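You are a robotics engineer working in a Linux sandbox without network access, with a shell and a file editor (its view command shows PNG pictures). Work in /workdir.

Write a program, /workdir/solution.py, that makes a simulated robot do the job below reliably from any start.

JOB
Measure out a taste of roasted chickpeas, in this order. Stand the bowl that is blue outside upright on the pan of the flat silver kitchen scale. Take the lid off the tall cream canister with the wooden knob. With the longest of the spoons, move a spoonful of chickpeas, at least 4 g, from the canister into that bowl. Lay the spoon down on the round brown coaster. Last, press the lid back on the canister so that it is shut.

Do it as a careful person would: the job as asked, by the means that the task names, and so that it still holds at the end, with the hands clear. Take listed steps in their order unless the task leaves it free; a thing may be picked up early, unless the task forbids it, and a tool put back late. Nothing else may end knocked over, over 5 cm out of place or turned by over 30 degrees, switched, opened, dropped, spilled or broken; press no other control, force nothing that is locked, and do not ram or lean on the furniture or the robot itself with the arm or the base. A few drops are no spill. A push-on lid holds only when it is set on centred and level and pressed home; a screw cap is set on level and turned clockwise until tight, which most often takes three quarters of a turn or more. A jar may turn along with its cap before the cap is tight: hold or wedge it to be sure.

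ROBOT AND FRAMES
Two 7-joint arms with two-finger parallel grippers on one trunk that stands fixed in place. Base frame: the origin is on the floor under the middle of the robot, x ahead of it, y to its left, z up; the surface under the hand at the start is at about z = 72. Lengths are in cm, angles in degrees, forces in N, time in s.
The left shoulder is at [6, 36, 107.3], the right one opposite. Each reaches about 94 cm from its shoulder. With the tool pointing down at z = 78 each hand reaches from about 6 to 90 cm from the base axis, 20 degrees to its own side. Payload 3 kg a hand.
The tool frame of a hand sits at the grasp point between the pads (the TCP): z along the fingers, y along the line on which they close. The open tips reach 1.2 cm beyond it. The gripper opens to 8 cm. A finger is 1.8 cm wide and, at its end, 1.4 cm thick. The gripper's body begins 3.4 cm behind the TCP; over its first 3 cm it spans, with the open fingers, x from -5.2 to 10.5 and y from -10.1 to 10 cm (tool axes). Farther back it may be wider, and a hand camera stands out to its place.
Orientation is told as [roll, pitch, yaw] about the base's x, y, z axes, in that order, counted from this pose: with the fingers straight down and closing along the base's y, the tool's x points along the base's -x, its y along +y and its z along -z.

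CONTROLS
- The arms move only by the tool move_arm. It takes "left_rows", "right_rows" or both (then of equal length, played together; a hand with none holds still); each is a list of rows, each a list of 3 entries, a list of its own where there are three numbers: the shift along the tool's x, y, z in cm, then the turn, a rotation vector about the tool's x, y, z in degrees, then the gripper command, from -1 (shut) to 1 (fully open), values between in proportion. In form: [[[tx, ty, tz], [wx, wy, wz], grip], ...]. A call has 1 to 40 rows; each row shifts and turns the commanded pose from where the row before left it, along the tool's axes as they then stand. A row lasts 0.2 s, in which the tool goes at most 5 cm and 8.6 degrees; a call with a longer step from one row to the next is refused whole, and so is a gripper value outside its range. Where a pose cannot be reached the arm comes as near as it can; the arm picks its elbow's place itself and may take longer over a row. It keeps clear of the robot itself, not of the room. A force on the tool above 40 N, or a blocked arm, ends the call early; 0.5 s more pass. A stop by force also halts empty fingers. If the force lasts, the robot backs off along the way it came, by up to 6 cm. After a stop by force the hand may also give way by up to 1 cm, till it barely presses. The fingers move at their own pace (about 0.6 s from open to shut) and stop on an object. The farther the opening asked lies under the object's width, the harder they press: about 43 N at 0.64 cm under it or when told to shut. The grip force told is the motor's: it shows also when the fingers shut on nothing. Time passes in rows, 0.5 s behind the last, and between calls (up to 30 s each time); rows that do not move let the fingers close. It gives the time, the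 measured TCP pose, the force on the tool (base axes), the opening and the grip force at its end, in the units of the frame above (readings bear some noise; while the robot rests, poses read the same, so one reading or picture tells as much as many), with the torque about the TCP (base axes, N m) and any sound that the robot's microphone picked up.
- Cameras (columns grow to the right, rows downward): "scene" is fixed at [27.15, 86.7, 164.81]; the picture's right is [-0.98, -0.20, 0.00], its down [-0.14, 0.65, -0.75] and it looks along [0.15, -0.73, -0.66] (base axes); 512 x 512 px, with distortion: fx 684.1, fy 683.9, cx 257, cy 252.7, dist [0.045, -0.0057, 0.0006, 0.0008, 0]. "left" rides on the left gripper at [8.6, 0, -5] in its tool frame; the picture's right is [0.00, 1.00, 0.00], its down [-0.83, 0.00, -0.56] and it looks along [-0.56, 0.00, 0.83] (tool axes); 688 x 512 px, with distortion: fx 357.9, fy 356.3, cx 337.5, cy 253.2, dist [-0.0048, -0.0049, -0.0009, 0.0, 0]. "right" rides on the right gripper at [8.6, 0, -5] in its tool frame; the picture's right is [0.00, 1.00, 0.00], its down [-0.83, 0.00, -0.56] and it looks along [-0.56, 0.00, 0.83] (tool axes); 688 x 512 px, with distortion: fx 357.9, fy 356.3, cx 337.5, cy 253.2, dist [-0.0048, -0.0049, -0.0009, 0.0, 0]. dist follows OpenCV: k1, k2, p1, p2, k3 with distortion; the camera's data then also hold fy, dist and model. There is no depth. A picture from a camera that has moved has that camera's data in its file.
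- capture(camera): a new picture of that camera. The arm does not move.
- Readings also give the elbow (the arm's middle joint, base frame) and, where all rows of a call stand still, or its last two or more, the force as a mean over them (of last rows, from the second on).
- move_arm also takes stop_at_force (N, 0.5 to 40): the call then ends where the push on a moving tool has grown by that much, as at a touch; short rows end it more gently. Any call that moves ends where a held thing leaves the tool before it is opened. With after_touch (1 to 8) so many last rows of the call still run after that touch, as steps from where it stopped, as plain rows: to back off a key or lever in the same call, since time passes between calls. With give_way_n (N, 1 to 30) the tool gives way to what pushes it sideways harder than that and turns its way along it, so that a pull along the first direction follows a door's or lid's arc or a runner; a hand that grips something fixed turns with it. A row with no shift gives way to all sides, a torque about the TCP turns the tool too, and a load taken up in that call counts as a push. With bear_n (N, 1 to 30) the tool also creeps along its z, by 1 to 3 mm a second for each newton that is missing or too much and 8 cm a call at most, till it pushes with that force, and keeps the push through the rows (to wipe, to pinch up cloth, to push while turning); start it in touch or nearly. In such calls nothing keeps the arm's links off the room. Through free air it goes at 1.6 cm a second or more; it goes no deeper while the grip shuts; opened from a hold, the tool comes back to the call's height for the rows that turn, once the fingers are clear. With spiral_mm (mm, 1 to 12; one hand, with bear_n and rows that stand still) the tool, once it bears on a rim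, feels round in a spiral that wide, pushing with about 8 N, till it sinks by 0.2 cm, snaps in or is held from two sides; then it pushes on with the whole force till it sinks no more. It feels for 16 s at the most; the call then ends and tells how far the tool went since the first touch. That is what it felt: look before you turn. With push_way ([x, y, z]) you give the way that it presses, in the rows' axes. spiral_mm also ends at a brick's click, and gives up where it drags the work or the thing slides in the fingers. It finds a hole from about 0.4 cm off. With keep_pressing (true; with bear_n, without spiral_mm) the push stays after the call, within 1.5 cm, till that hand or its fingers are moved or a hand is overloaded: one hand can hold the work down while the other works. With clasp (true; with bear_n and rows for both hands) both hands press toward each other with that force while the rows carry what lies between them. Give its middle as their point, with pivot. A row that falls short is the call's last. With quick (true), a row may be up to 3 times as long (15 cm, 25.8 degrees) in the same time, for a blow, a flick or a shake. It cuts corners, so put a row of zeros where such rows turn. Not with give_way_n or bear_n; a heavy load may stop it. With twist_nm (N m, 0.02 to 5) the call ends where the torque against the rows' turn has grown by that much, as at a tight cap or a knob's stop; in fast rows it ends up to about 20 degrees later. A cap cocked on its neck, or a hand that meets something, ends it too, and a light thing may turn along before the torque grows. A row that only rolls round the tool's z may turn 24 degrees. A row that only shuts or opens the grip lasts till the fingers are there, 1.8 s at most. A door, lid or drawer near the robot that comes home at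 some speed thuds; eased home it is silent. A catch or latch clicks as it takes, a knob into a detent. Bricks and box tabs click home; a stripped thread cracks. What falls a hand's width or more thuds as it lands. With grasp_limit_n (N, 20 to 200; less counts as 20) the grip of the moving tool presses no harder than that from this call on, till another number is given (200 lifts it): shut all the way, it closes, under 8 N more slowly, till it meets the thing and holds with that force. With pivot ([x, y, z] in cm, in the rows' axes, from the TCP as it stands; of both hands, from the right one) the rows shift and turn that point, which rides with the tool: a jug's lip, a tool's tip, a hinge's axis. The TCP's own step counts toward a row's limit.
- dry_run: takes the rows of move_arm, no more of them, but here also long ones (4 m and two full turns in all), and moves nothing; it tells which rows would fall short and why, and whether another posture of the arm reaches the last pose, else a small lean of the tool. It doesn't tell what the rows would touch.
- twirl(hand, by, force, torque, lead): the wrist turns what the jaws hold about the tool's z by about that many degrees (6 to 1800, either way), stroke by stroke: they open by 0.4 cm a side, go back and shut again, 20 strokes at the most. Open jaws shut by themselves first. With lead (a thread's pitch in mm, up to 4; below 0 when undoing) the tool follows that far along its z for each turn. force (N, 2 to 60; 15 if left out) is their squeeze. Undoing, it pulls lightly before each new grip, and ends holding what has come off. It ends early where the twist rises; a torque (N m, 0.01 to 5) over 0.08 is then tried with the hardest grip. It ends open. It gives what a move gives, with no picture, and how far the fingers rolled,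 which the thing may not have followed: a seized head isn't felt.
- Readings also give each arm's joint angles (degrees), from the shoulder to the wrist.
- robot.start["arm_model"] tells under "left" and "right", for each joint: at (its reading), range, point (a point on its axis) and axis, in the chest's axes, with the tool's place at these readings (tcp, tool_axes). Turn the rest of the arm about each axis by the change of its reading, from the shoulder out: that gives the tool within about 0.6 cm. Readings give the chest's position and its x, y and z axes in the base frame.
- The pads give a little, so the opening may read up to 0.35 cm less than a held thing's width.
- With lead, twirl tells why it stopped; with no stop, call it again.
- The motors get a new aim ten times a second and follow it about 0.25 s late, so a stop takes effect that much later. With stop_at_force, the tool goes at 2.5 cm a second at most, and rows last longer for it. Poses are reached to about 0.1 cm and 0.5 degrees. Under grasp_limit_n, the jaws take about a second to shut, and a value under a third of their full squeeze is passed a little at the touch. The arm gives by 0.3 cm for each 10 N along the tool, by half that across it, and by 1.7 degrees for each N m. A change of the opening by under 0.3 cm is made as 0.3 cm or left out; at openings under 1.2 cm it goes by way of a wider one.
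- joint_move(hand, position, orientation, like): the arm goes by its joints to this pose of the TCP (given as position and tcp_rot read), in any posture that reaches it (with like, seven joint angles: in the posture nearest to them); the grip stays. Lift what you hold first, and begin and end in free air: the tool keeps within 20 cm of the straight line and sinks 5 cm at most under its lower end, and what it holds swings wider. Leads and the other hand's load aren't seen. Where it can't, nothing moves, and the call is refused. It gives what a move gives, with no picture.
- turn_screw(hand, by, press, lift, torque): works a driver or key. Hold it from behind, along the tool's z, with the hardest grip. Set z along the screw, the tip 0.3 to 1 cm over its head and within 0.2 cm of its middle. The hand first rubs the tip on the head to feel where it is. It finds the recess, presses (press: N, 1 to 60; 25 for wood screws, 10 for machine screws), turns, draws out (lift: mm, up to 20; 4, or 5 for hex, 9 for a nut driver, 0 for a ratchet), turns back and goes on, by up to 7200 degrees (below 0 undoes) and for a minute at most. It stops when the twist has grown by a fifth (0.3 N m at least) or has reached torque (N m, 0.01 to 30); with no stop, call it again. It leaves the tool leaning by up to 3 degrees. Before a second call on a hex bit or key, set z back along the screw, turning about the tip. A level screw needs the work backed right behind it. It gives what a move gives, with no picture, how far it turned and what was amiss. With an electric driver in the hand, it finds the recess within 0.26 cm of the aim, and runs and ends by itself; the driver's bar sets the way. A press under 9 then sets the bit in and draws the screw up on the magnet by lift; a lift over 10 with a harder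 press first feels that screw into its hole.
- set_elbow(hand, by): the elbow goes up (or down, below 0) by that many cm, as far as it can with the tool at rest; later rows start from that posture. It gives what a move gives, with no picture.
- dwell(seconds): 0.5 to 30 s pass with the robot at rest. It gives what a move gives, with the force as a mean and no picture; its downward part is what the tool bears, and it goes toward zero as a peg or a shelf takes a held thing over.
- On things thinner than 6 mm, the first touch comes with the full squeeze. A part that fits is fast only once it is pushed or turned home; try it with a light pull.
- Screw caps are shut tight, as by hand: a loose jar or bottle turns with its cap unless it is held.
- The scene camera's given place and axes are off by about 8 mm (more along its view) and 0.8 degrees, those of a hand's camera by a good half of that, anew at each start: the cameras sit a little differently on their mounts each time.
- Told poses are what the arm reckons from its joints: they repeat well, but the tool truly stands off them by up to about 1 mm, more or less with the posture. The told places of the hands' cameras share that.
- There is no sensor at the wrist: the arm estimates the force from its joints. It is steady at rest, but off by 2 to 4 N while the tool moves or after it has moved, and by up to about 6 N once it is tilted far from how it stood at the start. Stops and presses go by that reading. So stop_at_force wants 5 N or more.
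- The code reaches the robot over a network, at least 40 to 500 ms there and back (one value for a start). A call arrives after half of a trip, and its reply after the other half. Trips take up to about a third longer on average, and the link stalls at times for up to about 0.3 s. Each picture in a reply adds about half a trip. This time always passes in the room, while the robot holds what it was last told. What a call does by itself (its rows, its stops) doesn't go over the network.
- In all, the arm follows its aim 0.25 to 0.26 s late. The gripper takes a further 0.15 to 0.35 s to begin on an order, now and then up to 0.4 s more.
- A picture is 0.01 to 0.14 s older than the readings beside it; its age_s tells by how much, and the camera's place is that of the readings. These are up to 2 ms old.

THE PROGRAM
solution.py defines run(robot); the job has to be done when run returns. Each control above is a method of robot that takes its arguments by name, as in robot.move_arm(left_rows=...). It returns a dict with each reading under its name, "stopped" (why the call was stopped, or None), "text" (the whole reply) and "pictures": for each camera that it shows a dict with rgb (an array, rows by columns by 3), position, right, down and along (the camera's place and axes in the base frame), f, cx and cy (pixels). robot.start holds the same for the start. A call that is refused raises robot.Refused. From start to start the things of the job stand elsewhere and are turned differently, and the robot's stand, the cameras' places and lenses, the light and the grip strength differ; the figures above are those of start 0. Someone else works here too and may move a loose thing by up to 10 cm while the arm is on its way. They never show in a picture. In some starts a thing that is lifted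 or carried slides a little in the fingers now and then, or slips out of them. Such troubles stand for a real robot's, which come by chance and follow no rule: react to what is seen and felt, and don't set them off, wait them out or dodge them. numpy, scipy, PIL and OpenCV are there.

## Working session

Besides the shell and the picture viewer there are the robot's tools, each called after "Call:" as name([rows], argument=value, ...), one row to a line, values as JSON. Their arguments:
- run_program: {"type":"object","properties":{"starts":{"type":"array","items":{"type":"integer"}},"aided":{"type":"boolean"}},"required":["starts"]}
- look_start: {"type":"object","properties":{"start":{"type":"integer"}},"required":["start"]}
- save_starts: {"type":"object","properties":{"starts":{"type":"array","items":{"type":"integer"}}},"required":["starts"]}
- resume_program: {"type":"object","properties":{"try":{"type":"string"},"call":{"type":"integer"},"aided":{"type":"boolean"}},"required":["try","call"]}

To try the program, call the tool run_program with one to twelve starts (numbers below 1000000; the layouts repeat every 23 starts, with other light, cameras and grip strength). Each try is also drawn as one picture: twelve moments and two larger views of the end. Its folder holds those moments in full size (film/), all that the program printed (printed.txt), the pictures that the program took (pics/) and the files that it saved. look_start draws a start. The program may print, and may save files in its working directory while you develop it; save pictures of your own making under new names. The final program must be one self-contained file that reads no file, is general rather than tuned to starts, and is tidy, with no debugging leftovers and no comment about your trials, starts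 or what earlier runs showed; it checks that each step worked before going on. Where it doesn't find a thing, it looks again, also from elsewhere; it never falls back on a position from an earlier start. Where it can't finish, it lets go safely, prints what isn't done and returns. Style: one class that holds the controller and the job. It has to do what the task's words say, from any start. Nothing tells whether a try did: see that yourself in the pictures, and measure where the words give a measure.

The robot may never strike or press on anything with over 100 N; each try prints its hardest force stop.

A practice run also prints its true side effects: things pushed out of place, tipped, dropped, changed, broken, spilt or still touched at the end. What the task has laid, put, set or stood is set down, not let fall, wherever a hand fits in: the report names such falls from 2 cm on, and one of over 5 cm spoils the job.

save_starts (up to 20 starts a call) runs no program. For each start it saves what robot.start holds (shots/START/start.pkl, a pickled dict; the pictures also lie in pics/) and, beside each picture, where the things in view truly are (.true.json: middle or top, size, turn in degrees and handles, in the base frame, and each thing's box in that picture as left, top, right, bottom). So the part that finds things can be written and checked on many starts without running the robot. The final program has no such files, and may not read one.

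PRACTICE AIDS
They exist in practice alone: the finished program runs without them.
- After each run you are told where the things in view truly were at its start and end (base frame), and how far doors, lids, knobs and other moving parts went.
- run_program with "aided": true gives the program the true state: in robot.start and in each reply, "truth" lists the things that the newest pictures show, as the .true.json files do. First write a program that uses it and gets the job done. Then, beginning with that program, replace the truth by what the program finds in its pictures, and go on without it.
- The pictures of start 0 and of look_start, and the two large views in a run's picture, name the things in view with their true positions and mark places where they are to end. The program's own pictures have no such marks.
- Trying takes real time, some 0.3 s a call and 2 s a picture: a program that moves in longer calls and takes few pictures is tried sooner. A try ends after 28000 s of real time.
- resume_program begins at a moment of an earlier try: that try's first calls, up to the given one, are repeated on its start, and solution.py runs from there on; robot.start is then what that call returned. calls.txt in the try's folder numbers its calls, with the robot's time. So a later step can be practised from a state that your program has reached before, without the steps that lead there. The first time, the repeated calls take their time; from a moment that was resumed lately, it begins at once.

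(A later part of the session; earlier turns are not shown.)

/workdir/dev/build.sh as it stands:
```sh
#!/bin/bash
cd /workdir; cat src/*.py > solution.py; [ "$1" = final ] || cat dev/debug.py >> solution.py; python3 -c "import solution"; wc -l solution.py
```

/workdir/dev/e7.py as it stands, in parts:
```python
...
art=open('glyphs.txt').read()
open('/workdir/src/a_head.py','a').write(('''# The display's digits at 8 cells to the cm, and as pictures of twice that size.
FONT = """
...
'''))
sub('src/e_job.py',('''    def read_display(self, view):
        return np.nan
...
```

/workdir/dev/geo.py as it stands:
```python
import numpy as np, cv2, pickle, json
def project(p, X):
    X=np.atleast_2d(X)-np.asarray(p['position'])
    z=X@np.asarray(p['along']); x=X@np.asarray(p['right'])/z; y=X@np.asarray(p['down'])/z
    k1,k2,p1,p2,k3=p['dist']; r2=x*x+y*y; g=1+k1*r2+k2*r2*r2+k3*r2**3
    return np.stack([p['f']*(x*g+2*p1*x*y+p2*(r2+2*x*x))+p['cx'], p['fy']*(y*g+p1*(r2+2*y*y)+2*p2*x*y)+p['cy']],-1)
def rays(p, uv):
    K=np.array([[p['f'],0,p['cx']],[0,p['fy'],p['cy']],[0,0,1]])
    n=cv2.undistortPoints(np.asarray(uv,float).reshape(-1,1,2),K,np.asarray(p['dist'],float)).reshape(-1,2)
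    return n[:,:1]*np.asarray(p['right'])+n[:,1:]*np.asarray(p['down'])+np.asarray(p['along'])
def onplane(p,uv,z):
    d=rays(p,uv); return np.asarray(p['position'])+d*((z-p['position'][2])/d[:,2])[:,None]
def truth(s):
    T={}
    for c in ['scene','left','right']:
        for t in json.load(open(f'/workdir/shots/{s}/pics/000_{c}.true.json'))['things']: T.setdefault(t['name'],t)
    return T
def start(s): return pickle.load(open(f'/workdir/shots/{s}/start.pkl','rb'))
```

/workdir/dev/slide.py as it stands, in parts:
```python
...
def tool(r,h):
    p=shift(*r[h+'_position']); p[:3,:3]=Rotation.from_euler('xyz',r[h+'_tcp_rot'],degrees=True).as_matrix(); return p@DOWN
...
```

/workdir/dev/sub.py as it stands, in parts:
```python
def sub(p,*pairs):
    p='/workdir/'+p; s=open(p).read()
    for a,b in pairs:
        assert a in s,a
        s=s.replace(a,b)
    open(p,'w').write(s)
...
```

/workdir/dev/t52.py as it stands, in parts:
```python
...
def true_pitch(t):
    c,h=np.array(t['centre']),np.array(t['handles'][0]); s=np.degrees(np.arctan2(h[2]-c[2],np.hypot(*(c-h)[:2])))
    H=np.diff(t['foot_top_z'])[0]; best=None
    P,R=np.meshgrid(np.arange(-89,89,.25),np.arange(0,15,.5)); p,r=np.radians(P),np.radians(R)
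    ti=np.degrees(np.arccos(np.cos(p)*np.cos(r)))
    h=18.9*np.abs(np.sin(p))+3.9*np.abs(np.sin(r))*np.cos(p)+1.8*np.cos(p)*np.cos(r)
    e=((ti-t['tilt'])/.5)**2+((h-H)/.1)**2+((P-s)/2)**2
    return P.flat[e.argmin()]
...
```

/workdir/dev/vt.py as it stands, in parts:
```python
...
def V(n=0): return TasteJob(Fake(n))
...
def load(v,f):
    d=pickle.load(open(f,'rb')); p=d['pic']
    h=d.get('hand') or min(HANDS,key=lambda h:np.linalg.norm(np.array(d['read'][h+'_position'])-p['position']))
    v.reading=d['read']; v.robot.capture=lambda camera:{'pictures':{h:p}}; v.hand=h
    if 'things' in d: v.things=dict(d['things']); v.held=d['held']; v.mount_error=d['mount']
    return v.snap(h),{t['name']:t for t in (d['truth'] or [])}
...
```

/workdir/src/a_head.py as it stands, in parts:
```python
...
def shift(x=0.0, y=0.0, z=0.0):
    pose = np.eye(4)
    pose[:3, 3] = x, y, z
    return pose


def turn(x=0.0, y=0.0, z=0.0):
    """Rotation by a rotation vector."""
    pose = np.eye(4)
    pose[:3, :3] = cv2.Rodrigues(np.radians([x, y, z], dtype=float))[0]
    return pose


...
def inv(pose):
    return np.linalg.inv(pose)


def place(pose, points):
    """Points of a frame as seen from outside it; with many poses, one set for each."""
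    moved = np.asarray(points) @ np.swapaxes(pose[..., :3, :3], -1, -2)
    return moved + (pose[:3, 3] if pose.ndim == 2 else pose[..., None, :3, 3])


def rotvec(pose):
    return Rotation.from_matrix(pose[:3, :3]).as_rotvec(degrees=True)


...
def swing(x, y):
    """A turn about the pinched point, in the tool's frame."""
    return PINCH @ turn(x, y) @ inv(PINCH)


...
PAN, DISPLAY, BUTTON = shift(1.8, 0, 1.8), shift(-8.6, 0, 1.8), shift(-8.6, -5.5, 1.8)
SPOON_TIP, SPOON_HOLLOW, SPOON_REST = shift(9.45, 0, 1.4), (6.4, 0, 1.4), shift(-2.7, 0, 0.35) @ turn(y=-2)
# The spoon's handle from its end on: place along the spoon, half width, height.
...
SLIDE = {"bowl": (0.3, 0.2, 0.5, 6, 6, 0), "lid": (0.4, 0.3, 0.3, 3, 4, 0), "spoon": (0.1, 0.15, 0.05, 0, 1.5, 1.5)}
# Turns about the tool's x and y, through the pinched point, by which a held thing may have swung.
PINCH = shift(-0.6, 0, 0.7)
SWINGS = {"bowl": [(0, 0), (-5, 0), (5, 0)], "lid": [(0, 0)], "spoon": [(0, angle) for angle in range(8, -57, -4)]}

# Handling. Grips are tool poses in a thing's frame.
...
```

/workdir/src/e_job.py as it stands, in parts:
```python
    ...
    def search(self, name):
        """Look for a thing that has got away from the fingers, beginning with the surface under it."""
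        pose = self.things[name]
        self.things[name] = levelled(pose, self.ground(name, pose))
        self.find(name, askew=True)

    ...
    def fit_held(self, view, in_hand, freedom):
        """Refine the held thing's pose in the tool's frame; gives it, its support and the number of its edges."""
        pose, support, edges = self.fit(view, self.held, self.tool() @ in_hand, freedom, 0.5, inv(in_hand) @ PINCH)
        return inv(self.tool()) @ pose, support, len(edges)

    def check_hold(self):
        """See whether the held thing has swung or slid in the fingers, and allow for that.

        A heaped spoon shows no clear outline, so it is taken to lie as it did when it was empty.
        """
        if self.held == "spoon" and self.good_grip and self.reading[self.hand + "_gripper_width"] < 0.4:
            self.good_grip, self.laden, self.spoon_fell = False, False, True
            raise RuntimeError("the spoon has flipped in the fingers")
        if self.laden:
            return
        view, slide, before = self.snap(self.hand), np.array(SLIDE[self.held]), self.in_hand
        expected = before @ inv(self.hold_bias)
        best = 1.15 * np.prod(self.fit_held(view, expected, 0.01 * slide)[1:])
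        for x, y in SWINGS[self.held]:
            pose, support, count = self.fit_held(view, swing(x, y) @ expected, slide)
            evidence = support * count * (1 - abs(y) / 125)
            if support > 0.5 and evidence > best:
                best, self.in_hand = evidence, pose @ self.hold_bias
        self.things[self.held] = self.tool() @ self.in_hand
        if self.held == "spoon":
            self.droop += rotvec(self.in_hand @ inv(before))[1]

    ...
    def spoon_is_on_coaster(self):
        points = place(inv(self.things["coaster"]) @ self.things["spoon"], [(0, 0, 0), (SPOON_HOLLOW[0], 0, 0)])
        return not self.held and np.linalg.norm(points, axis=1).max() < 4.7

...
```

```bash
cd /workdir/dev; cat > t57.py <<'E'
from vt import *
import re
from multiprocessing import Pool
from t52 import true_pitch
def job(r):
    out=[]; L=open(r+'/log.txt').read().split('\n'); base=None; laden=False
    for i,l in enumerate(L):
        if "stop_at_force': 10" in l: laden=True
        if ' display ' in l or 'slipped' in l: laden=False
        if ' TRI ' in l: base=None
        m=re.search(r'(grasp|hold) p(\d+) spoon',l)
        if not m: continue
        n=int(m.group(2))
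        if m.group(1)=='grasp': base=None; continue
        try: v=V(); view,T=load(v,f'{r}/p{n:02d}.pkl'); d=pickle.load(open(f'{r}/p{n:02d}.pkl','rb'))
        except Exception as e: continue
        if 'spoon' not in T or 'bias' not in d or T['spoon']['tilt']>85: continue
        t=T['spoon']; true=shift(*t['centre'])@turn(z=t['yaw'])@turn(y=true_pitch(t))@shift(z=-.9); true=inv(v.tool())@true
        if base is None: base=d['in_hand']; true0=true
        if laden: continue
        v.held='spoon'; v.hold_bias=d['bias']; expected=base@inv(v.hold_bias); slide=np.array(SLIDE['spoon'])
        def f(ih,fr):
            p,s,c=v.fit_held(view,ih,fr); return s,c,p@v.hold_bias
        fits={None:f(expected,0.01*slide)}
        for y in range(8,-57,-4):
            for x in (0.6,0,-0.6,-1.2,-1.8,-2.4):
                if y>=-32 or x in(0,-1.2): fits[y,x]=f(swing(0,y)@expected@shift(x),slide)
        out.append(dict(run=r.split('/')[-1],n=n,base=base,true=true,true0=true0,fits=fits))
    return out
if __name__=='__main__':
    runs=[r for r in sorted(glob.glob('/workdir/runs/0[2345]*')) if os.path.exists(r+'/log.txt') and r.split('/')[-1][:3] in('025','033','037','040','041','051','053')]
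    with Pool(2) as p: res=sum(p.map(job,runs,1),[])
    pickle.dump(res,open('holds2.pkl','wb')); print(len(runs),len(res))
E
time OMP_NUM_THREADS=1 timeout 570 python3 t57.py
```

```text
59 235
real	3m44.212s
user	7m17.968s
sys	0m0.983s
```

```bash
cd /workdir/dev; cat > t58.py <<'E'
from vt import *
R=pickle.load(open('holds2.pkl','rb'))
TIP=(9.45,0,1.4)
for r in R:
    r['arm']=np.linalg.norm(r['base'][:3,3])
    r['want']=r['true']   # absolute truth
    d=inv(r['true0'])@r['true']; r['d']=(d[0,3],d[2,3],rotvec(d)[1])
def err(r,p):
    e=place(inv(r['true']),place(p,TIP))-TIP
    return e[0],e[2],rotvec(inv(r['true'])@p)[1]
def rule(xs,penx,peny=1/125,margin=1.15):
    def g(r):
        f=r['fits']; best=margin*f[None][0]*f[None][1]; o=r['base']
        for k,(s,c,p) in f.items():
            if k is None or k[1] not in xs: continue
            ev=s*c*(1-abs(k[0])*peny-abs(k[1])*penx)
            if s>.5 and ev>best: best,o=ev,p
        return o
    return g
def rep(name,g,show=False):
    s=f'{name:22s}'
    for lab,S in (('short',[r for r in R if r['arm']<3.2]),('long',[r for r in R if r['arm']>=3.2])):
        e=np.array([err(r,g(r)) for r in S]); n=np.hypot(e[:,0],e[:,1])
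        s+=f' | {lab} {len(S)} tip rms {np.sqrt((n**2).mean()):4.2f} max {n.max():4.1f} >1:{(n>1).sum():2d} >1.5:{(n>1.5).sum():2d} x rms {np.sqrt((e[:,0]**2).mean()):4.2f} pitch rms {np.sqrt((e[:,2]**2).mean()):4.1f}'
        if show:
            for r,x in zip(S,e):
                if np.hypot(x[0],x[1])>1: print('   ',lab,r['run'],r['n'],'true move',np.round(r['d'],1),'err',x.round(1))
    print(s)
if __name__=='__main__':
    rep('rigid',lambda r:r['base']); rep('now',rule((0,),0),True)
    for xs in ((0,-1.2),(0,-0.6,-1.2,-1.8),(0.6,0,-0.6,-1.2,-1.8,-2.4)):
        for penx in (0,.02,.05): rep(f'{len(xs)} {penx}',rule(xs,penx))
    rep('x',rule((0.6,0,-0.6,-1.2,-1.8,-2.4),.02),True)
E
python3 t58.py
```

```text
rigid                  | short 110 tip rms 1.00 max  3.1 >1:24 >1.5:18 x rms 0.37 pitch rms  4.1 | long 125 tip rms 2.98 max 18.8 >1:36 >1.5:25 x rms 1.48 pitch rms 12.3
    short 033_start138 41 true move [-0.  0.  0.] err [ 1.3 -0.2  0.7]
    short 033_start138 42 true move [-0.  -0.   0.3] err [ 1.3 -0.1  0.4]
    short 040_start116 42 true move [-1.1 -0.5 12.6] err [ 1.  -1.   6.9]
    short 040_start116 44 true move [-1.2 -0.5 12.9] err [ 1.  -0.9  6.5]
    short 040_start50 45 true move [-1.  -0.4 10.3] err [ 0.7 -0.9  5.5]
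    short 040_start50 52 true move [-1.4 -0.7 13. ] err [ 0.8 -1.4  9.1]
    short 051_start146 36 true move [-0.9 -0.4 -0.6] err [ 0.8 -2.  11.8]
    short 051_start153 31 true move [-1.1 -0.6  6.7] err [ 0.5 -1.   7.1]
    short 051_start153 33 true move [-1.  -0.5  6.8] err [ 0.5 -1.6 10. ]
    short 051_start154 42 true move [-0.6 -0.3  6.7] err [ 0.7 -0.7  4.7]
    short 051_start155 31 true move [-0.8 -0.5  7.6] err [ 0.4 -1.4  8.8]
    short 053_start168 31 true move [-1.3 -0.5  7.4] err [ 1.1 -1.8 11.3]
    short 053_start168 33 true move [-1.3 -0.5  8. ] err [ 1.  -1.5  9.4]
    short 053_start168 35 true move [-1.2 -0.5  7.1] err [ 1.  -1.9 11.9]
    long 025_start110 32 true move [ 0.  -0.  -0.6] err [-0.1 -3.1 13.3]
    long 025_start111 35 true move [-0.  -0.2  0.5] err [ 0.4 -1.2  4.8]
    long 025_start114 36 true move [-0.7 -1.3 15.5] err [ 0.4  1.2 -4.4]
    long 025_start115 39 true move [-0.3 -1.5 13.3] err [ 0.2  1.1 -3.1]
    long 025_start121 33 true move [-0.7 -0.8  8.1] err [ 0.3  1.5 -5.5]
    long 025_start121 39 true move [-0.2 -0.4  3.7] err [ 0.1  1.1 -3.7]
    long 033_start134 38 true move [-0.4 -0.7  9.4] err [ 0.3  1.1 -4.4]
    long 033_start135 35 true move [ 0.   0.1 -0.7] err [ 0.2 -1.2  4.1]
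    long 033_start135 37 true move [-0.  -0.  -0.9] err [ 0.1 -2.2  8.6]
    long 033_start138 33 true move [-4.4 -5.  72.7] err [-12.6  14.1 -77. ]
    long 033_start139 34 true move [-0.3 -0.5  4.1] err [ 0.5  1.1 -4. ]
    long 033_start139 40 true move [-0.8 -1.3 13.6] err [ 0.6  0.8 -2.3]
    long 033_start143 37 true move [-0.  0. -0.] err [ 0.1 -2.1  9.8]
    long 033_start143 47 true move [-0.  -0.1  1.6] err [ 0.3 -1.1  4.8]
now                    | short 110 tip rms 0.63 max  2.2 >1:14 >1.5: 6 x rms 0.38 pitch rms  3.2 | long 125 tip rms 1.81 max 18.9 >1:14 >1.5: 4 x rms 1.14 pitch rms  7.3
2 0                    | short 110 tip rms 0.39 max  1.6 >1: 5 >1.5: 1 x rms 0.28 pitch rms  1.9 | long 125 tip rms 1.71 max 17.5 >1:15 >1.5: 5 x rms 1.10 pitch rms  7.1
2 0.02                 | short 110 tip rms 0.39 max  1.6 >1: 5 >1.5: 1 x rms 0.28 pitch rms  1.9 | long 125 tip rms 1.71 max 17.5 >1:15 >1.5: 5 x rms 1.10 pitch rms  7.1
2 0.05                 | short 110 tip rms 0.38 max  1.5 >1: 4 >1.5: 0 x rms 0.27 pitch rms  1.9 | long 125 tip rms 1.69 max 17.5 >1:14 >1.5: 4 x rms 1.10 pitch rms  7.0
4 0                    | short 110 tip rms 0.33 max  1.6 >1: 3 >1.5: 1 x rms 0.26 pitch rms  1.6 | long 125 tip rms 1.72 max 17.6 >1:13 >1.5: 6 x rms 1.16 pitch rms  7.2
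4 0.02                 | short 110 tip rms 0.33 max  1.6 >1: 3 >1.5: 1 x rms 0.26 pitch rms  1.6 | long 125 tip rms 1.72 max 17.6 >1:13 >1.5: 6 x rms 1.16 pitch rms  7.2
4 0.05                 | short 110 tip rms 0.31 max  1.3 >1: 2 >1.5: 0 x rms 0.24 pitch rms  1.6 | long 125 tip rms 1.72 max 17.6 >1:14 >1.5: 6 x rms 1.16 pitch rms  7.2
6 0                    | short 110 tip rms 0.35 max  1.6 >1: 4 >1.5: 2 x rms 0.27 pitch rms  1.6 | long 125 tip rms 1.78 max 17.6 >1:21 >1.5:11 x rms 1.18 pitch rms  7.4
6 0.02                 | short 110 tip rms 0.35 max  1.6 >1: 4 >1.5: 2 x rms 0.27 pitch rms  1.6 | long 125 tip rms 1.77 max 17.6 >1:19 >1.5:10 x rms 1.18 pitch rms  7.3
6 0.05                 | short 110 tip rms 0.33 max  1.5 >1: 3 >1.5: 1 x rms 0.25 pitch rms  1.6 | long 125 tip rms 1.75 max 17.6 >1:18 >1.5: 8 x rms 1.17 pitch rms  7.3
    short 033_start138 41 true move [-0.  0.  0.] err [ 1.3 -0.2  0.7]
    short 033_start138 42 true move [-0.  -0.   0.3] err [ 1.3 -0.1  0.4]
    short 040_start135 35 true move [-0.8 -0.4 10.4] err [-1.1  1.2 -6. ]
    short 041_start117 37 true move [-0.1 -0.2  0.6] err [ 0.8 -1.3  6.6]
    long 025_start110 32 true move [ 0.  -0.  -0.6] err [ 0.7 -1.7  7.4]
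    long 025_start111 35 true move [-0.  -0.2  0.5] err [ 0.4 -1.2  4.8]
    long 025_start114 36 true move [-0.7 -1.3 15.5] err [ 0.4  1.2 -4.4]
    long 025_start115 39 true move [-0.3 -1.5 13.3] err [ 0.2  1.1 -3.1]
    long 025_start121 39 true move [-0.2 -0.4  3.7] err [ 0.7 -2.8 11.2]
    long 033_start126 32 true move [ 0.  -0.1  1.1] err [ 0.8 -2.1  8.5]
    long 033_start126 48 true move [-0.1 -0.1  0.6] err [ 0.8 -2.6  9.7]
    long 033_start135 35 true move [ 0.   0.1 -0.7] err [-0.5 -1.8  6.6]
    long 033_start135 37 true move [-0.  -0.  -0.9] err [ 0.1 -2.2  8.6]
    long 033_start138 33 true move [-4.4 -5.  72.7] err [-12.7  12.2 -75.4]
    long 033_start139 34 true move [-0.3 -0.5  4.1] err [ 0.5  1.1 -4. ]
    long 033_start140 26 true move [0.  0.1 0.4] err [ 0.7 -1.5  5.5]
    long 033_start140 33 true move [-0.8 -0.9 10.3] err [ 0.2  1.1 -3.7]
    long 033_start141 44 true move [ 0.1 -0.   0.3] err [ 0.8 -1.   3.9]
    long 033_start143 37 true move [-0.  0. -0.] err [ 0.1 -2.1  9.8]
    long 033_start143 38 true move [-1.  -2.6 30. ] err [-1.9  2.9 -9.6]
    long 033_start143 47 true move [-0.  -0.1  1.6] err [ 0.3 -1.1  4.8]
    long 033_start144 39 true move [-0.1 -0.   0.6] err [ 0.9 -1.   3.7]
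    long 037_start143 42 true move [-0.1 -0.3  5.6] err [ 0.8 -0.8  3.7]
x                      | short 110 tip rms 0.35 max  1.6 >1: 4 >1.5: 2 x rms 0.27 pitch rms  1.6 | long 125 tip rms 1.77 max 17.6 >1:19 >1.5:10 x rms 1.18 pitch rms  7.3
```

```bash
cd /workdir/dev; cat > t59.py <<'E'
from t58 import *
def rule2(xs,lim,penx):
    def g(r):
        f=r['fits']; best=1.15*f[None][0]*f[None][1]; o=r['base']
        for k,(s,c,p) in f.items():
            if k is None or k[1] not in xs or (k[1] and not lim[0]<=k[0]<=lim[1]): continue
            ev=s*c*(1-abs(k[0])/125-abs(k[1])*penx)
            if s>.5 and ev>best: best,o=ev,p
        return o
    return g
for lim in((-32,8),(-24,0),(-20,0),(-16,0),(-16,4)):
    for penx in(.04,.05,.07): rep(f'{lim} {penx}',rule2((0,-0.6,-1.2,-1.8),lim,penx))
E
python3 t59.py; cat sub.py; sed -n 1,200p sim.py | head -90; cat stress.py | head -60
```

```text
(-32, 8) 0.04          | short 110 tip rms 0.31 max  1.3 >1: 2 >1.5: 0 x rms 0.24 pitch rms  1.6 | long 125 tip rms 1.72 max 17.6 >1:13 >1.5: 6 x rms 1.16 pitch rms  7.2
(-32, 8) 0.05          | short 110 tip rms 0.31 max  1.3 >1: 2 >1.5: 0 x rms 0.24 pitch rms  1.6 | long 125 tip rms 1.72 max 17.6 >1:14 >1.5: 6 x rms 1.16 pitch rms  7.2
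(-32, 8) 0.07          | short 110 tip rms 0.31 max  1.3 >1: 2 >1.5: 0 x rms 0.24 pitch rms  1.5 | long 125 tip rms 1.72 max 17.6 >1:14 >1.5: 6 x rms 1.16 pitch rms  7.2
(-24, 0) 0.04          | short 110 tip rms 0.31 max  1.3 >1: 2 >1.5: 0 x rms 0.24 pitch rms  1.6 | long 125 tip rms 1.72 max 17.6 >1:13 >1.5: 6 x rms 1.16 pitch rms  7.2
(-24, 0) 0.05          | short 110 tip rms 0.31 max  1.3 >1: 2 >1.5: 0 x rms 0.24 pitch rms  1.6 | long 125 tip rms 1.72 max 17.6 >1:14 >1.5: 6 x rms 1.16 pitch rms  7.2
(-24, 0) 0.07          | short 110 tip rms 0.31 max  1.3 >1: 2 >1.5: 0 x rms 0.24 pitch rms  1.5 | long 125 tip rms 1.72 max 17.6 >1:14 >1.5: 6 x rms 1.16 pitch rms  7.2
(-20, 0) 0.04          | short 110 tip rms 0.31 max  1.3 >1: 2 >1.5: 0 x rms 0.24 pitch rms  1.6 | long 125 tip rms 1.72 max 17.6 >1:13 >1.5: 6 x rms 1.16 pitch rms  7.2
(-20, 0) 0.05          | short 110 tip rms 0.31 max  1.3 >1: 2 >1.5: 0 x rms 0.24 pitch rms  1.6 | long 125 tip rms 1.72 max 17.6 >1:14 >1.5: 6 x rms 1.16 pitch rms  7.2
(-20, 0) 0.07          | short 110 tip rms 0.31 max  1.3 >1: 2 >1.5: 0 x rms 0.24 pitch rms  1.5 | long 125 tip rms 1.72 max 17.6 >1:14 >1.5: 6 x rms 1.16 pitch rms  7.2
(-16, 0) 0.04          | short 110 tip rms 0.31 max  1.3 >1: 2 >1.5: 0 x rms 0.24 pitch rms  1.6 | long 125 tip rms 1.72 max 17.6 >1:13 >1.5: 6 x rms 1.16 pitch rms  7.2
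(-16, 0) 0.05          | short 110 tip rms 0.31 max  1.3 >1: 2 >1.5: 0 x rms 0.24 pitch rms  1.6 | long 125 tip rms 1.72 max 17.6 >1:14 >1.5: 6 x rms 1.16 pitch rms  7.2
(-16, 0) 0.07          | short 110 tip rms 0.31 max  1.3 >1: 2 >1.5: 0 x rms 0.24 pitch rms  1.5 | long 125 tip rms 1.72 max 17.6 >1:14 >1.5: 6 x rms 1.16 pitch rms  7.2
(-16, 4) 0.04          | short 110 tip rms 0.31 max  1.3 >1: 2 >1.5: 0 x rms 0.24 pitch rms  1.6 | long 125 tip rms 1.72 max 17.6 >1:13 >1.5: 6 x rms 1.16 pitch rms  7.2
(-16, 4) 0.05          | short 110 tip rms 0.31 max  1.3 >1: 2 >1.5: 0 x rms 0.24 pitch rms  1.6 | long 125 tip rms 1.72 max 17.6 >1:14 >1.5: 6 x rms 1.16 pitch rms  7.2
(-16, 4) 0.07          | short 110 tip rms 0.31 max  1.3 >1: 2 >1.5: 0 x rms 0.24 pitch rms  1.5 | long 125 tip rms 1.72 max 17.6 >1:14 >1.5: 6 x rms 1.16 pitch rms  7.2
def sub(p,*pairs):
    p='/workdir/'+p; s=open(p).read()
    for a,b in pairs:
        assert a in s,a
        s=s.replace(a,b)
    open(p,'w').write(s)
def between(p,a,b):
    s=open('/workdir/'+p).read(); i=s.index(a); return s[i:s.index(b,i)]
# kinematic mock: plans every layout with true poses, reports margins
from vt import *
K=pickle.load(open('clutter.pkl','rb'))
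SC={s:tuple(np.round(tpose(truth(s),'scale')[:2,3])) for s in range(23)}
def clutter(s):
    o=min(K,key=lambda o:np.abs(np.subtract(SC[o],SC[s])).sum()); d=np.round(np.subtract(SC[s],SC[o])/CELL).astype(int)
    return ndimage.shift(K[o],(*d,0),order=0,mode='nearest')
class Mock(TasteJob):
    def __init__(s,n):
        s.tools=dict.fromkeys(HANDS,np.eye(4)); super().__init__(Fake(n)); T=truth(n); s.things={k:tpose(T,k) for k in NAMES}; s.clutter=clutter(n); s.out=[]; s.rows=0; s.reading=dict(s.reading)
        s.tools={h:s.stance(h,*SURVEY[-1]) for h in HANDS}; s.worst=9
        p=np.vstack([place(q,BODY[k]) for k,q in s.things.items()]); p=p[p[:,2]<74,:2]; s.table_box=p.min(0),p.max(0)
    def tool(s,hand=None): return s.tools[hand or s.hand]
    def send(s,paths,**o):
        for h,p in paths.items():
            for a,b in zip([s.tools[h],*p],p):
                d=inv(a)@b; assert np.linalg.norm(d[:3,3])<5 and np.linalg.norm(rotvec(d))<8.6,(d[:3,3],rotvec(d))
            s.roll=max(getattr(s,'roll',0),np.abs(s.posture(h,np.array(p)).roll).max() if s.laden else 0); s.worst=min(s.worst,s.arm_room(h,np.array(p)).min()); s.tools[h]=p[-1]; s.rows+=len(p)+4
            if s.held in('bowl',): s.high=max(getattr(s,'high',0),max((q@s.in_hand)[2,3] for q in p)-72)
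        if s.held: s.things[s.held]=s.tool()@s.in_hand
        s.last_sound='snap'
    def route(s,h,*a,**k):
        s.reading[h+'_joint angles']=[0]*6+[SIDE[h]*(s.posture(h,s.tools[h]).twist+WRIST_MIDDLE[h]/2)]; return super().route(h,*a,**k)
    def look(s,*a,**k): return True
    def survey(s): pass
    def plan_drag(s):
        r0=s.any_spoon_grip(CARRY_GRIPS); rm=s.room(r0[0],(s.things['spoon']@r0[1])[None],LOW_THINGS)[0]
        r=super().plan_drag(); s.things['spoon']=r[2]@s.things['spoon']; print(f'drag{rm:.1f}'); return r
    def in_reach(s,p): return True
    def check_hold(s): return 0.0
    def fill_depth(s,*a): return float(os.environ.get('FILL',5))
    def weigh(s):
        for _ in s.lookouts(place(s.things['scale']@DISPLAY,(-4,0,0)),(26,)): s.g=getattr(s,'g',300)+9; return s.g
    def grasp(s,name):
        s.held=name; s.droop=0.0; s.in_hand=inv(s.tool())@s.things[name]; g=inv(s.in_hand)
        s.out.append(f"{s.hand[0]}:{name}{s.room(s.hand,s.tool()[None],('coaster',))[0]:.1f}"+(f"(s{g[0,3]+9.45:.1f} b{180-tilt(g):.0f})" if name=='spoon' else '')); return True
    def best_heading(s,t,path=np.eye(4)[None],ignore=()):
        r=super().best_heading(t,path,ignore); x=f"h{heading(r):.0f}/{s.room(s.hand,s.holding(r@path),ignore).min():.1f}"
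        if s.out[-1]!=x: s.out.append(x)
        return r
    def free_place(s,*a):
        r=super().free_place(*a); s.out.append(f"put({r[0,3]:.0f},{r[1,3]:.0f})c{s.clearance(place(r,BODY[s.held])).min():.1f}"); s.spot=r; return r
    def set_down(s,pose,*a):
        n=s.held; super().set_down(pose,*a); s.things[n]=pose
if __name__=='__main__':
  for n in map(int,sys.argv[1:]) if sys.argv[1:] else range(23):
    m=Mock(n); t0=time.time()
    try: m.run()
    except RuntimeError as e: m.out.append('FAIL '+str(e))
    print(n,' '.join(m.out),f'| {m.rows/5:.0f}s cpu{time.time()-t0:.0f} arm{m.worst:.1f} hi{m.high:.1f} roll{m.roll:.0f}')
from sim import *
import io,contextlib,collections,traceback
class S(Mock):
    def __init__(s,n,seed):
        super().__init__(n); s.rng=np.random.default_rng(seed); r=s.rng; s.bad=[]; s.fillv=r.uniform(4,5.2)
        s.sag=r.choice([0,0,0,5,8,14]); s.what=r.choice(['spoon','spoon','bowl','canister','coaster','none']); n=s.what
        if n!='none':
            for _ in range(200):
                a,d=r.uniform(0,6.3),r.uniform(4,10); p=shift(d*np.cos(a),d*np.sin(a))@s.things[n]@turn(z=r.uniform(-25,25))
                pts=place(p,BODY[n])
                if s.clearance(pts,(n,'lid') if n=='canister' else (n,)).min()>1.0 and pts[:,0].min()>s.table_box[0][0]-3: break
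            else: p=s.things[n]
            s.things[n]=p
            if n=='canister': s.things['lid']=shift(z=LID_SEAT)@p
    def fill_depth(s,*a): return s.fillv
    def check_hold(s):
        if s.held=='spoon' and not s.laden and s.sag:
            s.in_hand=swing(0,-s.sag)@s.in_hand; s.things['spoon']=s.tool()@s.in_hand; s.out.append(f'droop{s.sag}'); s.droop-=s.sag; a,s.sag=s.sag,0; return a
        return 0.0
    def send(s,paths,**o):
        for h,p in paths.items():
            P=np.array([s.tools[h],*p]); W=s.posture(h,P); fn=[f.name for f in traceback.extract_stack()]
            st=71.95-np.linalg.norm(W.wrist-SHOULDER[h],axis=-1)
            tag='/'.join(f for f in fn if f in('scoop','pour','take','hover','put_aside','lookouts','park','set_down','descend','rise'))
            if st.min()<-1: s.bad.append(f'reach{st.min():.0f}:{tag}')
            sh=min(np.linalg.norm((q-S)[:,:2],axis=1).min() for q in (W.wrist,P[:,:3,3]-WRIST_BACK*P[:,:3,2]) for S in SHOULDER.values())
            if sh<19: s.bad.append(f'shoulder{sh:.0f}:{tag}')
            j=np.abs(np.diff(W.twist)); k=(j>200)&(W.bend[1:]>15)
            if k.any(): s.bad.append(f'stop:{tag}')
            if 'travel' in fn:
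                c=s.hand_room(h,P[1:],('spoon',) if not s.held else (),s.load())
                if c.min()<min(0,c[0]-0.1,c[-1]-0.1): s.bad.append(f'hit{c.min():.1f}:{tag}')
        super().send(paths,**o)
    def unwind(s): pass
if __name__=='__main__':
  cnt=collections.Counter()
  for seed in range(int(sys.argv[1]),int(sys.argv[2])):
    m=S(seed%23,seed); f=io.StringIO()
    with contextlib.redirect_stdout(f): m.run()
    t=f.getvalue().strip().split('\n'); ok=t[-1].startswith('Done'); cnt[ok]+=1
    if len(t)>1 or m.bad or len(sys.argv)>3: print(seed,seed%23,m.what,sorted(set(t[:-1])),t[-1][:25],sorted(set(m.bad)),' '.join(m.out)[-200:] if not ok or len(sys.argv)>3 else '',flush=True)
  print(cnt)
```

```bash
cd /workdir/dev; python3 - <<'E'
from sub import *
sub('src/a_head.py',
('''# Turns about the tool's x and y, through the pinched point, by which a held thing may have swung.
PINCH = shift(-0.6, 0, 0.7)
SWINGS = {"bowl": [(0, 0), (-5, 0), (5, 0)], "lid": [(0, 0)], "spoon": [(0, angle) for angle in range(8, -57, -4)]}
''','''# How a held thing may have slipped: turns about the tool's x and y through the pinched point, and a way backward.
PINCH = shift(-0.6, 0, 0.7)
SLIPS = {"bowl": [(0, 0, 0), (-5, 0, 0), (5, 0, 0)], "lid": [(0, 0, 0)],
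         "spoon": [*itertools.product([0], range(8, -57, -4), [0]),
                   *itertools.product([0], range(0, -17, -4), (0.6, 1.2, 1.8))]}
'''),
('shift(-2.7, 0, 0.35)','shift(-2.3, 0, 0.35)'))
sub('src/e_job.py',
('''        for x, y in SWINGS[self.held]:
            pose, support, count = self.fit_held(view, swing(x, y) @ expected, slide)
            evidence = support * count * (1 - abs(y) / 125)
''','''        for x, y, back in SLIPS[self.held]:
            pose, support, count = self.fit_held(view, swing(x, y) @ expected @ shift(-back), slide)
            evidence = support * count * (1 - abs(y) / 125 - back / 20)
'''),
('''np.linalg.norm(points, axis=1).max() < 4.7''','''all(np.linalg.norm(points, axis=1) < (3.8, 5.0))'''))
E
./build.sh; (OMP_NUM_THREADS=1 python3 sim.py > s0.txt 2>&1 &  OMP_NUM_THREADS=1 timeout 560 python3 stress.py 0 46 > s1.txt 2>&1; wait); grep -v '^Done' s0.txt | cut -c1-230; cut -c1-200 s1.txt
```

```text
1544 solution.py
0 r:bowl7.9 h-15/4.8 r:lid1.3 put(42,15)c7.0 r:spoon1.8(s8.0 b29) h-60/6.9 h-60/3.1 h-15/2.0 r:lid5.0 h0/8.5 | 195s cpu1 arm0.2 hi3.6 roll61
1 l:bowl5.2 h-105/5.1 l:lid1.3 put(56,15)c4.3 l:spoon3.0(s8.0 b29) h45/6.2 h30/2.4 h30/4.2 r:lid5.7 h-15/8.1 | 194s cpu1 arm1.0 hi3.6 roll49
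2 l:bowl5.0 h-75/7.1 l:lid1.3 put(64,15)c7.9 r:spoon6.3(s8.0 b29) h-60/5.7 h-60/3.5 put(50,-2)c4.9 l:spoon2.7(s7.3 b25) h15/3.9 l:lid4.9 h-15/5.6 | 230s cpu1 arm0.4 hi3.6 roll55
3 l:bowl5.2 h-90/5.7 l:lid1.3 put(69,20)c8.4 l:spoon2.6(s8.0 b29) h45/5.2 h30/4.6 h-15/2.3 l:lid5.2 h15/7.2 | 199s cpu1 arm1.7 hi3.6 roll48
4 r:bowl6.9 h-15/5.7 r:lid1.3 put(63,7)c7.1 r:spoon0.4(s8.0 b29) h-60/2.8 h-60/2.6 put(47,-1)c7.5 l:spoon5.0(s7.3 b25) h0/3.3 r:lid5.9 h15/4.3 | 234s cpu1 arm1.1 hi3.6 roll62
5 l:bowl4.7 h-90/5.7 l:lid1.3 put(37,22)c5.6 l:spoon2.1(s8.0 b29) h60/7.5 h45/4.5 h15/3.1 r:lid5.7 h-30/6.9 | 200s cpu1 arm0.0 hi3.6 roll60
6 l:bowl5.6 h90/4.6 l:lid1.3 put(64,14)c6.5 r:spoon0.6(s7.3 b25) h-60/6.5 h-60/3.3 put(50,-0)c5.2 l:spoon3.0(s7.3 b25) h15/3.1 l:lid5.1 h-15/6.7 | 231s cpu1 arm0.3 hi3.6 roll53
7 l:bowl5.1 h-75/5.1 l:lid1.3 put(63,16)c8.8 l:spoon6.4(s8.0 b29) h45/6.4 h30/2.4 h0/2.8 l:lid4.4 h30/7.7 | 192s cpu1 arm1.5 hi3.6 roll49
8 l:bowl4.1 h30/6.6 l:lid1.3 put(69,-3)c7.9 l:spoon1.6(s8.0 b29) h75/5.5 h45/3.9 h75/2.9 l:lid5.2 h15/5.6 | 194s cpu1 arm1.7 hi3.6 roll60
9 l:bowl5.9 h-90/5.6 l:lid1.3 put(55,8)c5.1 r:spoon1.5(s8.0 b29) h-75/7.3 h-60/3.2 h15/3.2 r:lid5.5 h-30/7.5 | 192s cpu1 arm1.3 hi3.6 roll56
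10 l:bowl4.6 h-105/5.6 l:lid1.3 put(62,14)c6.2 l:spoon5.7(s8.0 b29) h60/6.3 h45/3.2 h15/3.9 l:lid4.7 h15/7.5 | 195s cpu1 arm1.6 hi3.6 roll60
11 l:bowl4.6 h30/6.9 l:lid1.3 put(67,-8)c6.9 l:spoon3.7(s8.0 b29) h75/6.8 h45/4.5 h-75/0.9 l:lid3.9 h-75/6.6 | 198s cpu1 arm1.3 hi3.6 roll60
12 l:bowl4.7 h-60/5.6 l:lid1.3 put(61,15)c7.7 l:spoon3.7(s8.0 b29) h45/7.0 h45/3.2 h-75/1.6 l:lid3.8 h15/7.1 | 195s cpu1 arm1.0 hi3.6 roll60
13 l:bowl5.8 h60/6.0 l:lid1.3 put(54,9)c9.5 r:spoon1.4(s8.0 b29) h-60/3.9 h-45/2.5 h-15/1.7 r:lid5.9 h-15/5.5 | 197s cpu1 arm0.1 hi3.6 roll81
14 l:bowl5.2 h-90/6.0 l:lid1.3 put(56,7)c8.4 l:spoon1.8(s10.0 b0) put(36,12)c5.9 r:spoon5.1(s8.0 b29) h-60/6.1 h-60/2.7 h-15/2.6 r:lid5.8 h-15/6.2 | 219s cpu2 arm0.0 hi3.6 roll54
15 l:bowl5.2 h-75/5.1 l:lid1.3 put(45,16)c8.3 r:spoon1.8(s8.0 b29) h-60/8.2 h-60/3.9 h-15/2.7 r:lid5.7 h-30/8.4 | 194s cpu1 arm1.5 hi3.6 roll55
16 l:bowl4.8 h-105/5.6 l:lid1.3 put(65,14)c7.1 l:spoon3.0(s8.0 b29) h60/6.5 h45/1.9 h-15/2.1 l:lid4.9 h-15/7.7 | 187s cpu1 arm1.6 hi3.6 roll60
17 l:bowl6.5 h60/6.5 r:lid1.3 put(74,-20)c3.0 r:spoon4.8(s8.0 b29) h-60/4.7 h-60/3.1 h-15/4.7 r:lid3.0 h45/6.0 | 200s cpu1 arm1.7 hi3.6 roll61
18 r:bowl6.9 h-30/4.8 r:lid1.3 put(56,11)c3.4 r:spoon2.5(s8.0 b29) h-60/7.7 h-60/3.1 h90/3.4 l:lid3.8 h0/8.0 | 200s cpu1 arm1.7 hi3.6 roll61
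19 l:bowl3.5 h-15/6.9 l:lid1.3 put(57,15)c5.4 l:spoon0.4(s8.0 b29) h60/7.4 h30/2.9 h30/1.7 l:lid3.7 h0/7.2 | 193s cpu1 arm1.7 hi3.6 roll49
20 l:bowl3.9 h-45/3.6 l:lid1.3 put(68,9)c8.7 r:spoon3.9(s8.0 b29) h-75/6.7 h-60/3.0 h90/0.8 l:lid6.1 h15/6.9 | 206s cpu1 arm1.1 hi3.6 roll61
21 l:bowl4.6 h30/5.9 l:lid1.3 put(56,-6)c3.2 r:spoon4.9(s8.0 b29) h-60/8.2 h-60/3.0 h-30/4.9 r:lid3.6 h0/8.6 | 197s cpu1 arm1.4 hi3.6 roll60
22 l:bowl5.0 h-105/5.6 l:lid1.3 put(60,15)c7.5 l:spoon4.1(s8.0 b29) h45/5.5 h45/1.9 h-75/1.9 l:lid4.3 h0/6.9 | 195s cpu1 arm1.3 hi3.6 roll60
Counter({True: 46})
```

```bash
cd /workdir/dev; cat resume.py; sed -n 118,123p ../runs/053_start168/calls.txt
```

```text
# resume.py run_start pNN "code"  -> solution.py that restores the state saved with that picture and runs code
import sys,pickle,zlib,base64,subprocess,numpy as np
r='/workdir/runs/'+sys.argv[1].replace('_','_start')
d=pickle.load(open(f'{r}/p{int(sys.argv[2]):02d}.pkl','rb')); _,cl,box,_=pickle.load(open(r+'/survey.pkl','rb'))
st=dict(things=d['things'],held=d['held'],in_hand=d['in_hand'],hold_bias=d['bias'],droop=d.get('droop',0.0),mount_error=d['mount'],hand=d['hand'],table_box=box,clutter=np.round(cl*4).clip(-127,127).astype(np.int8))
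from geo import start
home={h+k:list(map(float,start(int(sys.argv[1].split('_')[1])%23)[h+k])) for h in('left','right') for k in('_position','_tcp_rot','_joint angles')}
subprocess.run(['/workdir/dev/build.sh'])
code='\n'.join('        '+l for l in sys.argv[3].split('\n'))
open('/workdir/solution.py','a').write(f'''
import zlib,base64
def run(robot):
    j=Debug(robot); j.__dict__.update(pickle.loads(zlib.decompress(base64.b64decode({base64.b64encode(zlib.compress(pickle.dumps(st)))!r})))); j.clutter=j.clutter/4; j.robot.start={{**robot.start,**{home!r}}}
    j.opening={{h:(0.0 if j.held and h==j.hand else robot.start[h+'_gripper_width']) for h in HANDS}}
    try:
{code}
    except Exception as e:
        print(traceback.format_exc()[-600:])
    print(j.notes)
''')
118 216.5 s move_arm
119 216.7 s capture
120 217.2 s capture
121 220.0 s move_arm
122 220.3 s capture
123 221.7 s move_arm
```

```bash
cd /workdir/dev; python3 resume.py 053_168 38 "j.spoonfuls=1; j.grams=10.0
first=[False]; check=j.spoon_is_on_coaster
j.spoon_is_on_coaster=lambda: first.pop() if first else check()
print(j.attempt(j.rest_spoon)); j.attempt(j.withdraw)"
```

```text
1544 solution.py
```

Call:
resume_program(try="053_start168", call=120, aided=true)

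```text
start 168: the program ran to its end; ended at 257 s after 23 calls; force stops 0; side effects: none; picture: runs/054_start168/film.png
truly, at the start (base frame, cm): rinsing bowl middle [42.6, 21.1, 75.4], turned -142.0 degrees; kitchen scale pan top [50.8, -21.0, 73.8], turned -90.0 degrees; chickpea canister middle [65.9, -3.6, 78.7], turned 129.0 degrees; spoon middle [42.9, 4.4, 72.9], turned -165.0 degrees; coaster middle [90.0, 14.2, 72.3], turned 20.0 degrees; mug middle [71.4, 38.2, 84.4], turned -114.0 degrees; mug middle [78.3, 37.5, 84.4], turned -128.0 degrees; lid middle [65.9, -3.6, 86.3], turned 129.0 degrees; paper napkin middle [72.5, 49.9, 81.2], its own corners [[65.7, 56.6, 83.7], [65.4, 43.0, 83.4], [80.4, 43.1, 80.8], [80.4, 56.7, 80.8]], 100% lying open; paper napkin middle [72.5, 49.9, 81.0], its own corners [[65.7, 56.7, 83.5], [65.4, 43.1, 83.2], [80.4, 43.2, 80.7], [80.4, 56.8, 80.7]], 98% lying open; paper napkin middle [72.5, 49.9, 80.9], its own corners [[65.6, 56.6, 83.3], [65.4, 43.1, 83.1], [80.4, 43.1, 80.6], [80.4, 56.7, 80.6]], 100% lying open; paper napkin middle [72.5, 49.9, 80.8], its own corners [[65.6, 56.7, 83.2], [65.4, 43.1, 82.9], [80.4, 43.2, 80.5], [80.4, 56.8, 80.5]], 97% lying open; kitchen scale middle [49.0, -21.0, 72.9], turned -90.0 degrees; tea cup middle [87.2, 38.1, 83.6], turned -97.0 degrees; kitchen scale tare button middle [40.4, -26.5, 73.9], slid to -0.0 (shut 0.0, open 0.2); serving tray middle [85.0, 45.0, 82.0], turned -90.0 degrees
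truly, at the end (base frame, cm): rinsing bowl middle [50.9, -20.8, 77.2], turned 145.0 degrees; kitchen scale pan top [50.8, -21.0, 73.8], turned -90.0 degrees; chickpea canister middle [65.9, -3.6, 78.7], turned 129.0 degrees; spoon middle [87.8, 14.1, 73.2], turned 0.0 degrees; coaster middle [90.2, 13.8, 72.3], turned 20.0 degrees
truly, parts that move: kitchen scale tare button slides from 0 (shut) to 2 (open) mm: -0 at the start, -0 to -0 on the way, -0 at the end
True
[]
```

```bash
cd /workdir; dev/build.sh
```

```text
1544 solution.py
```

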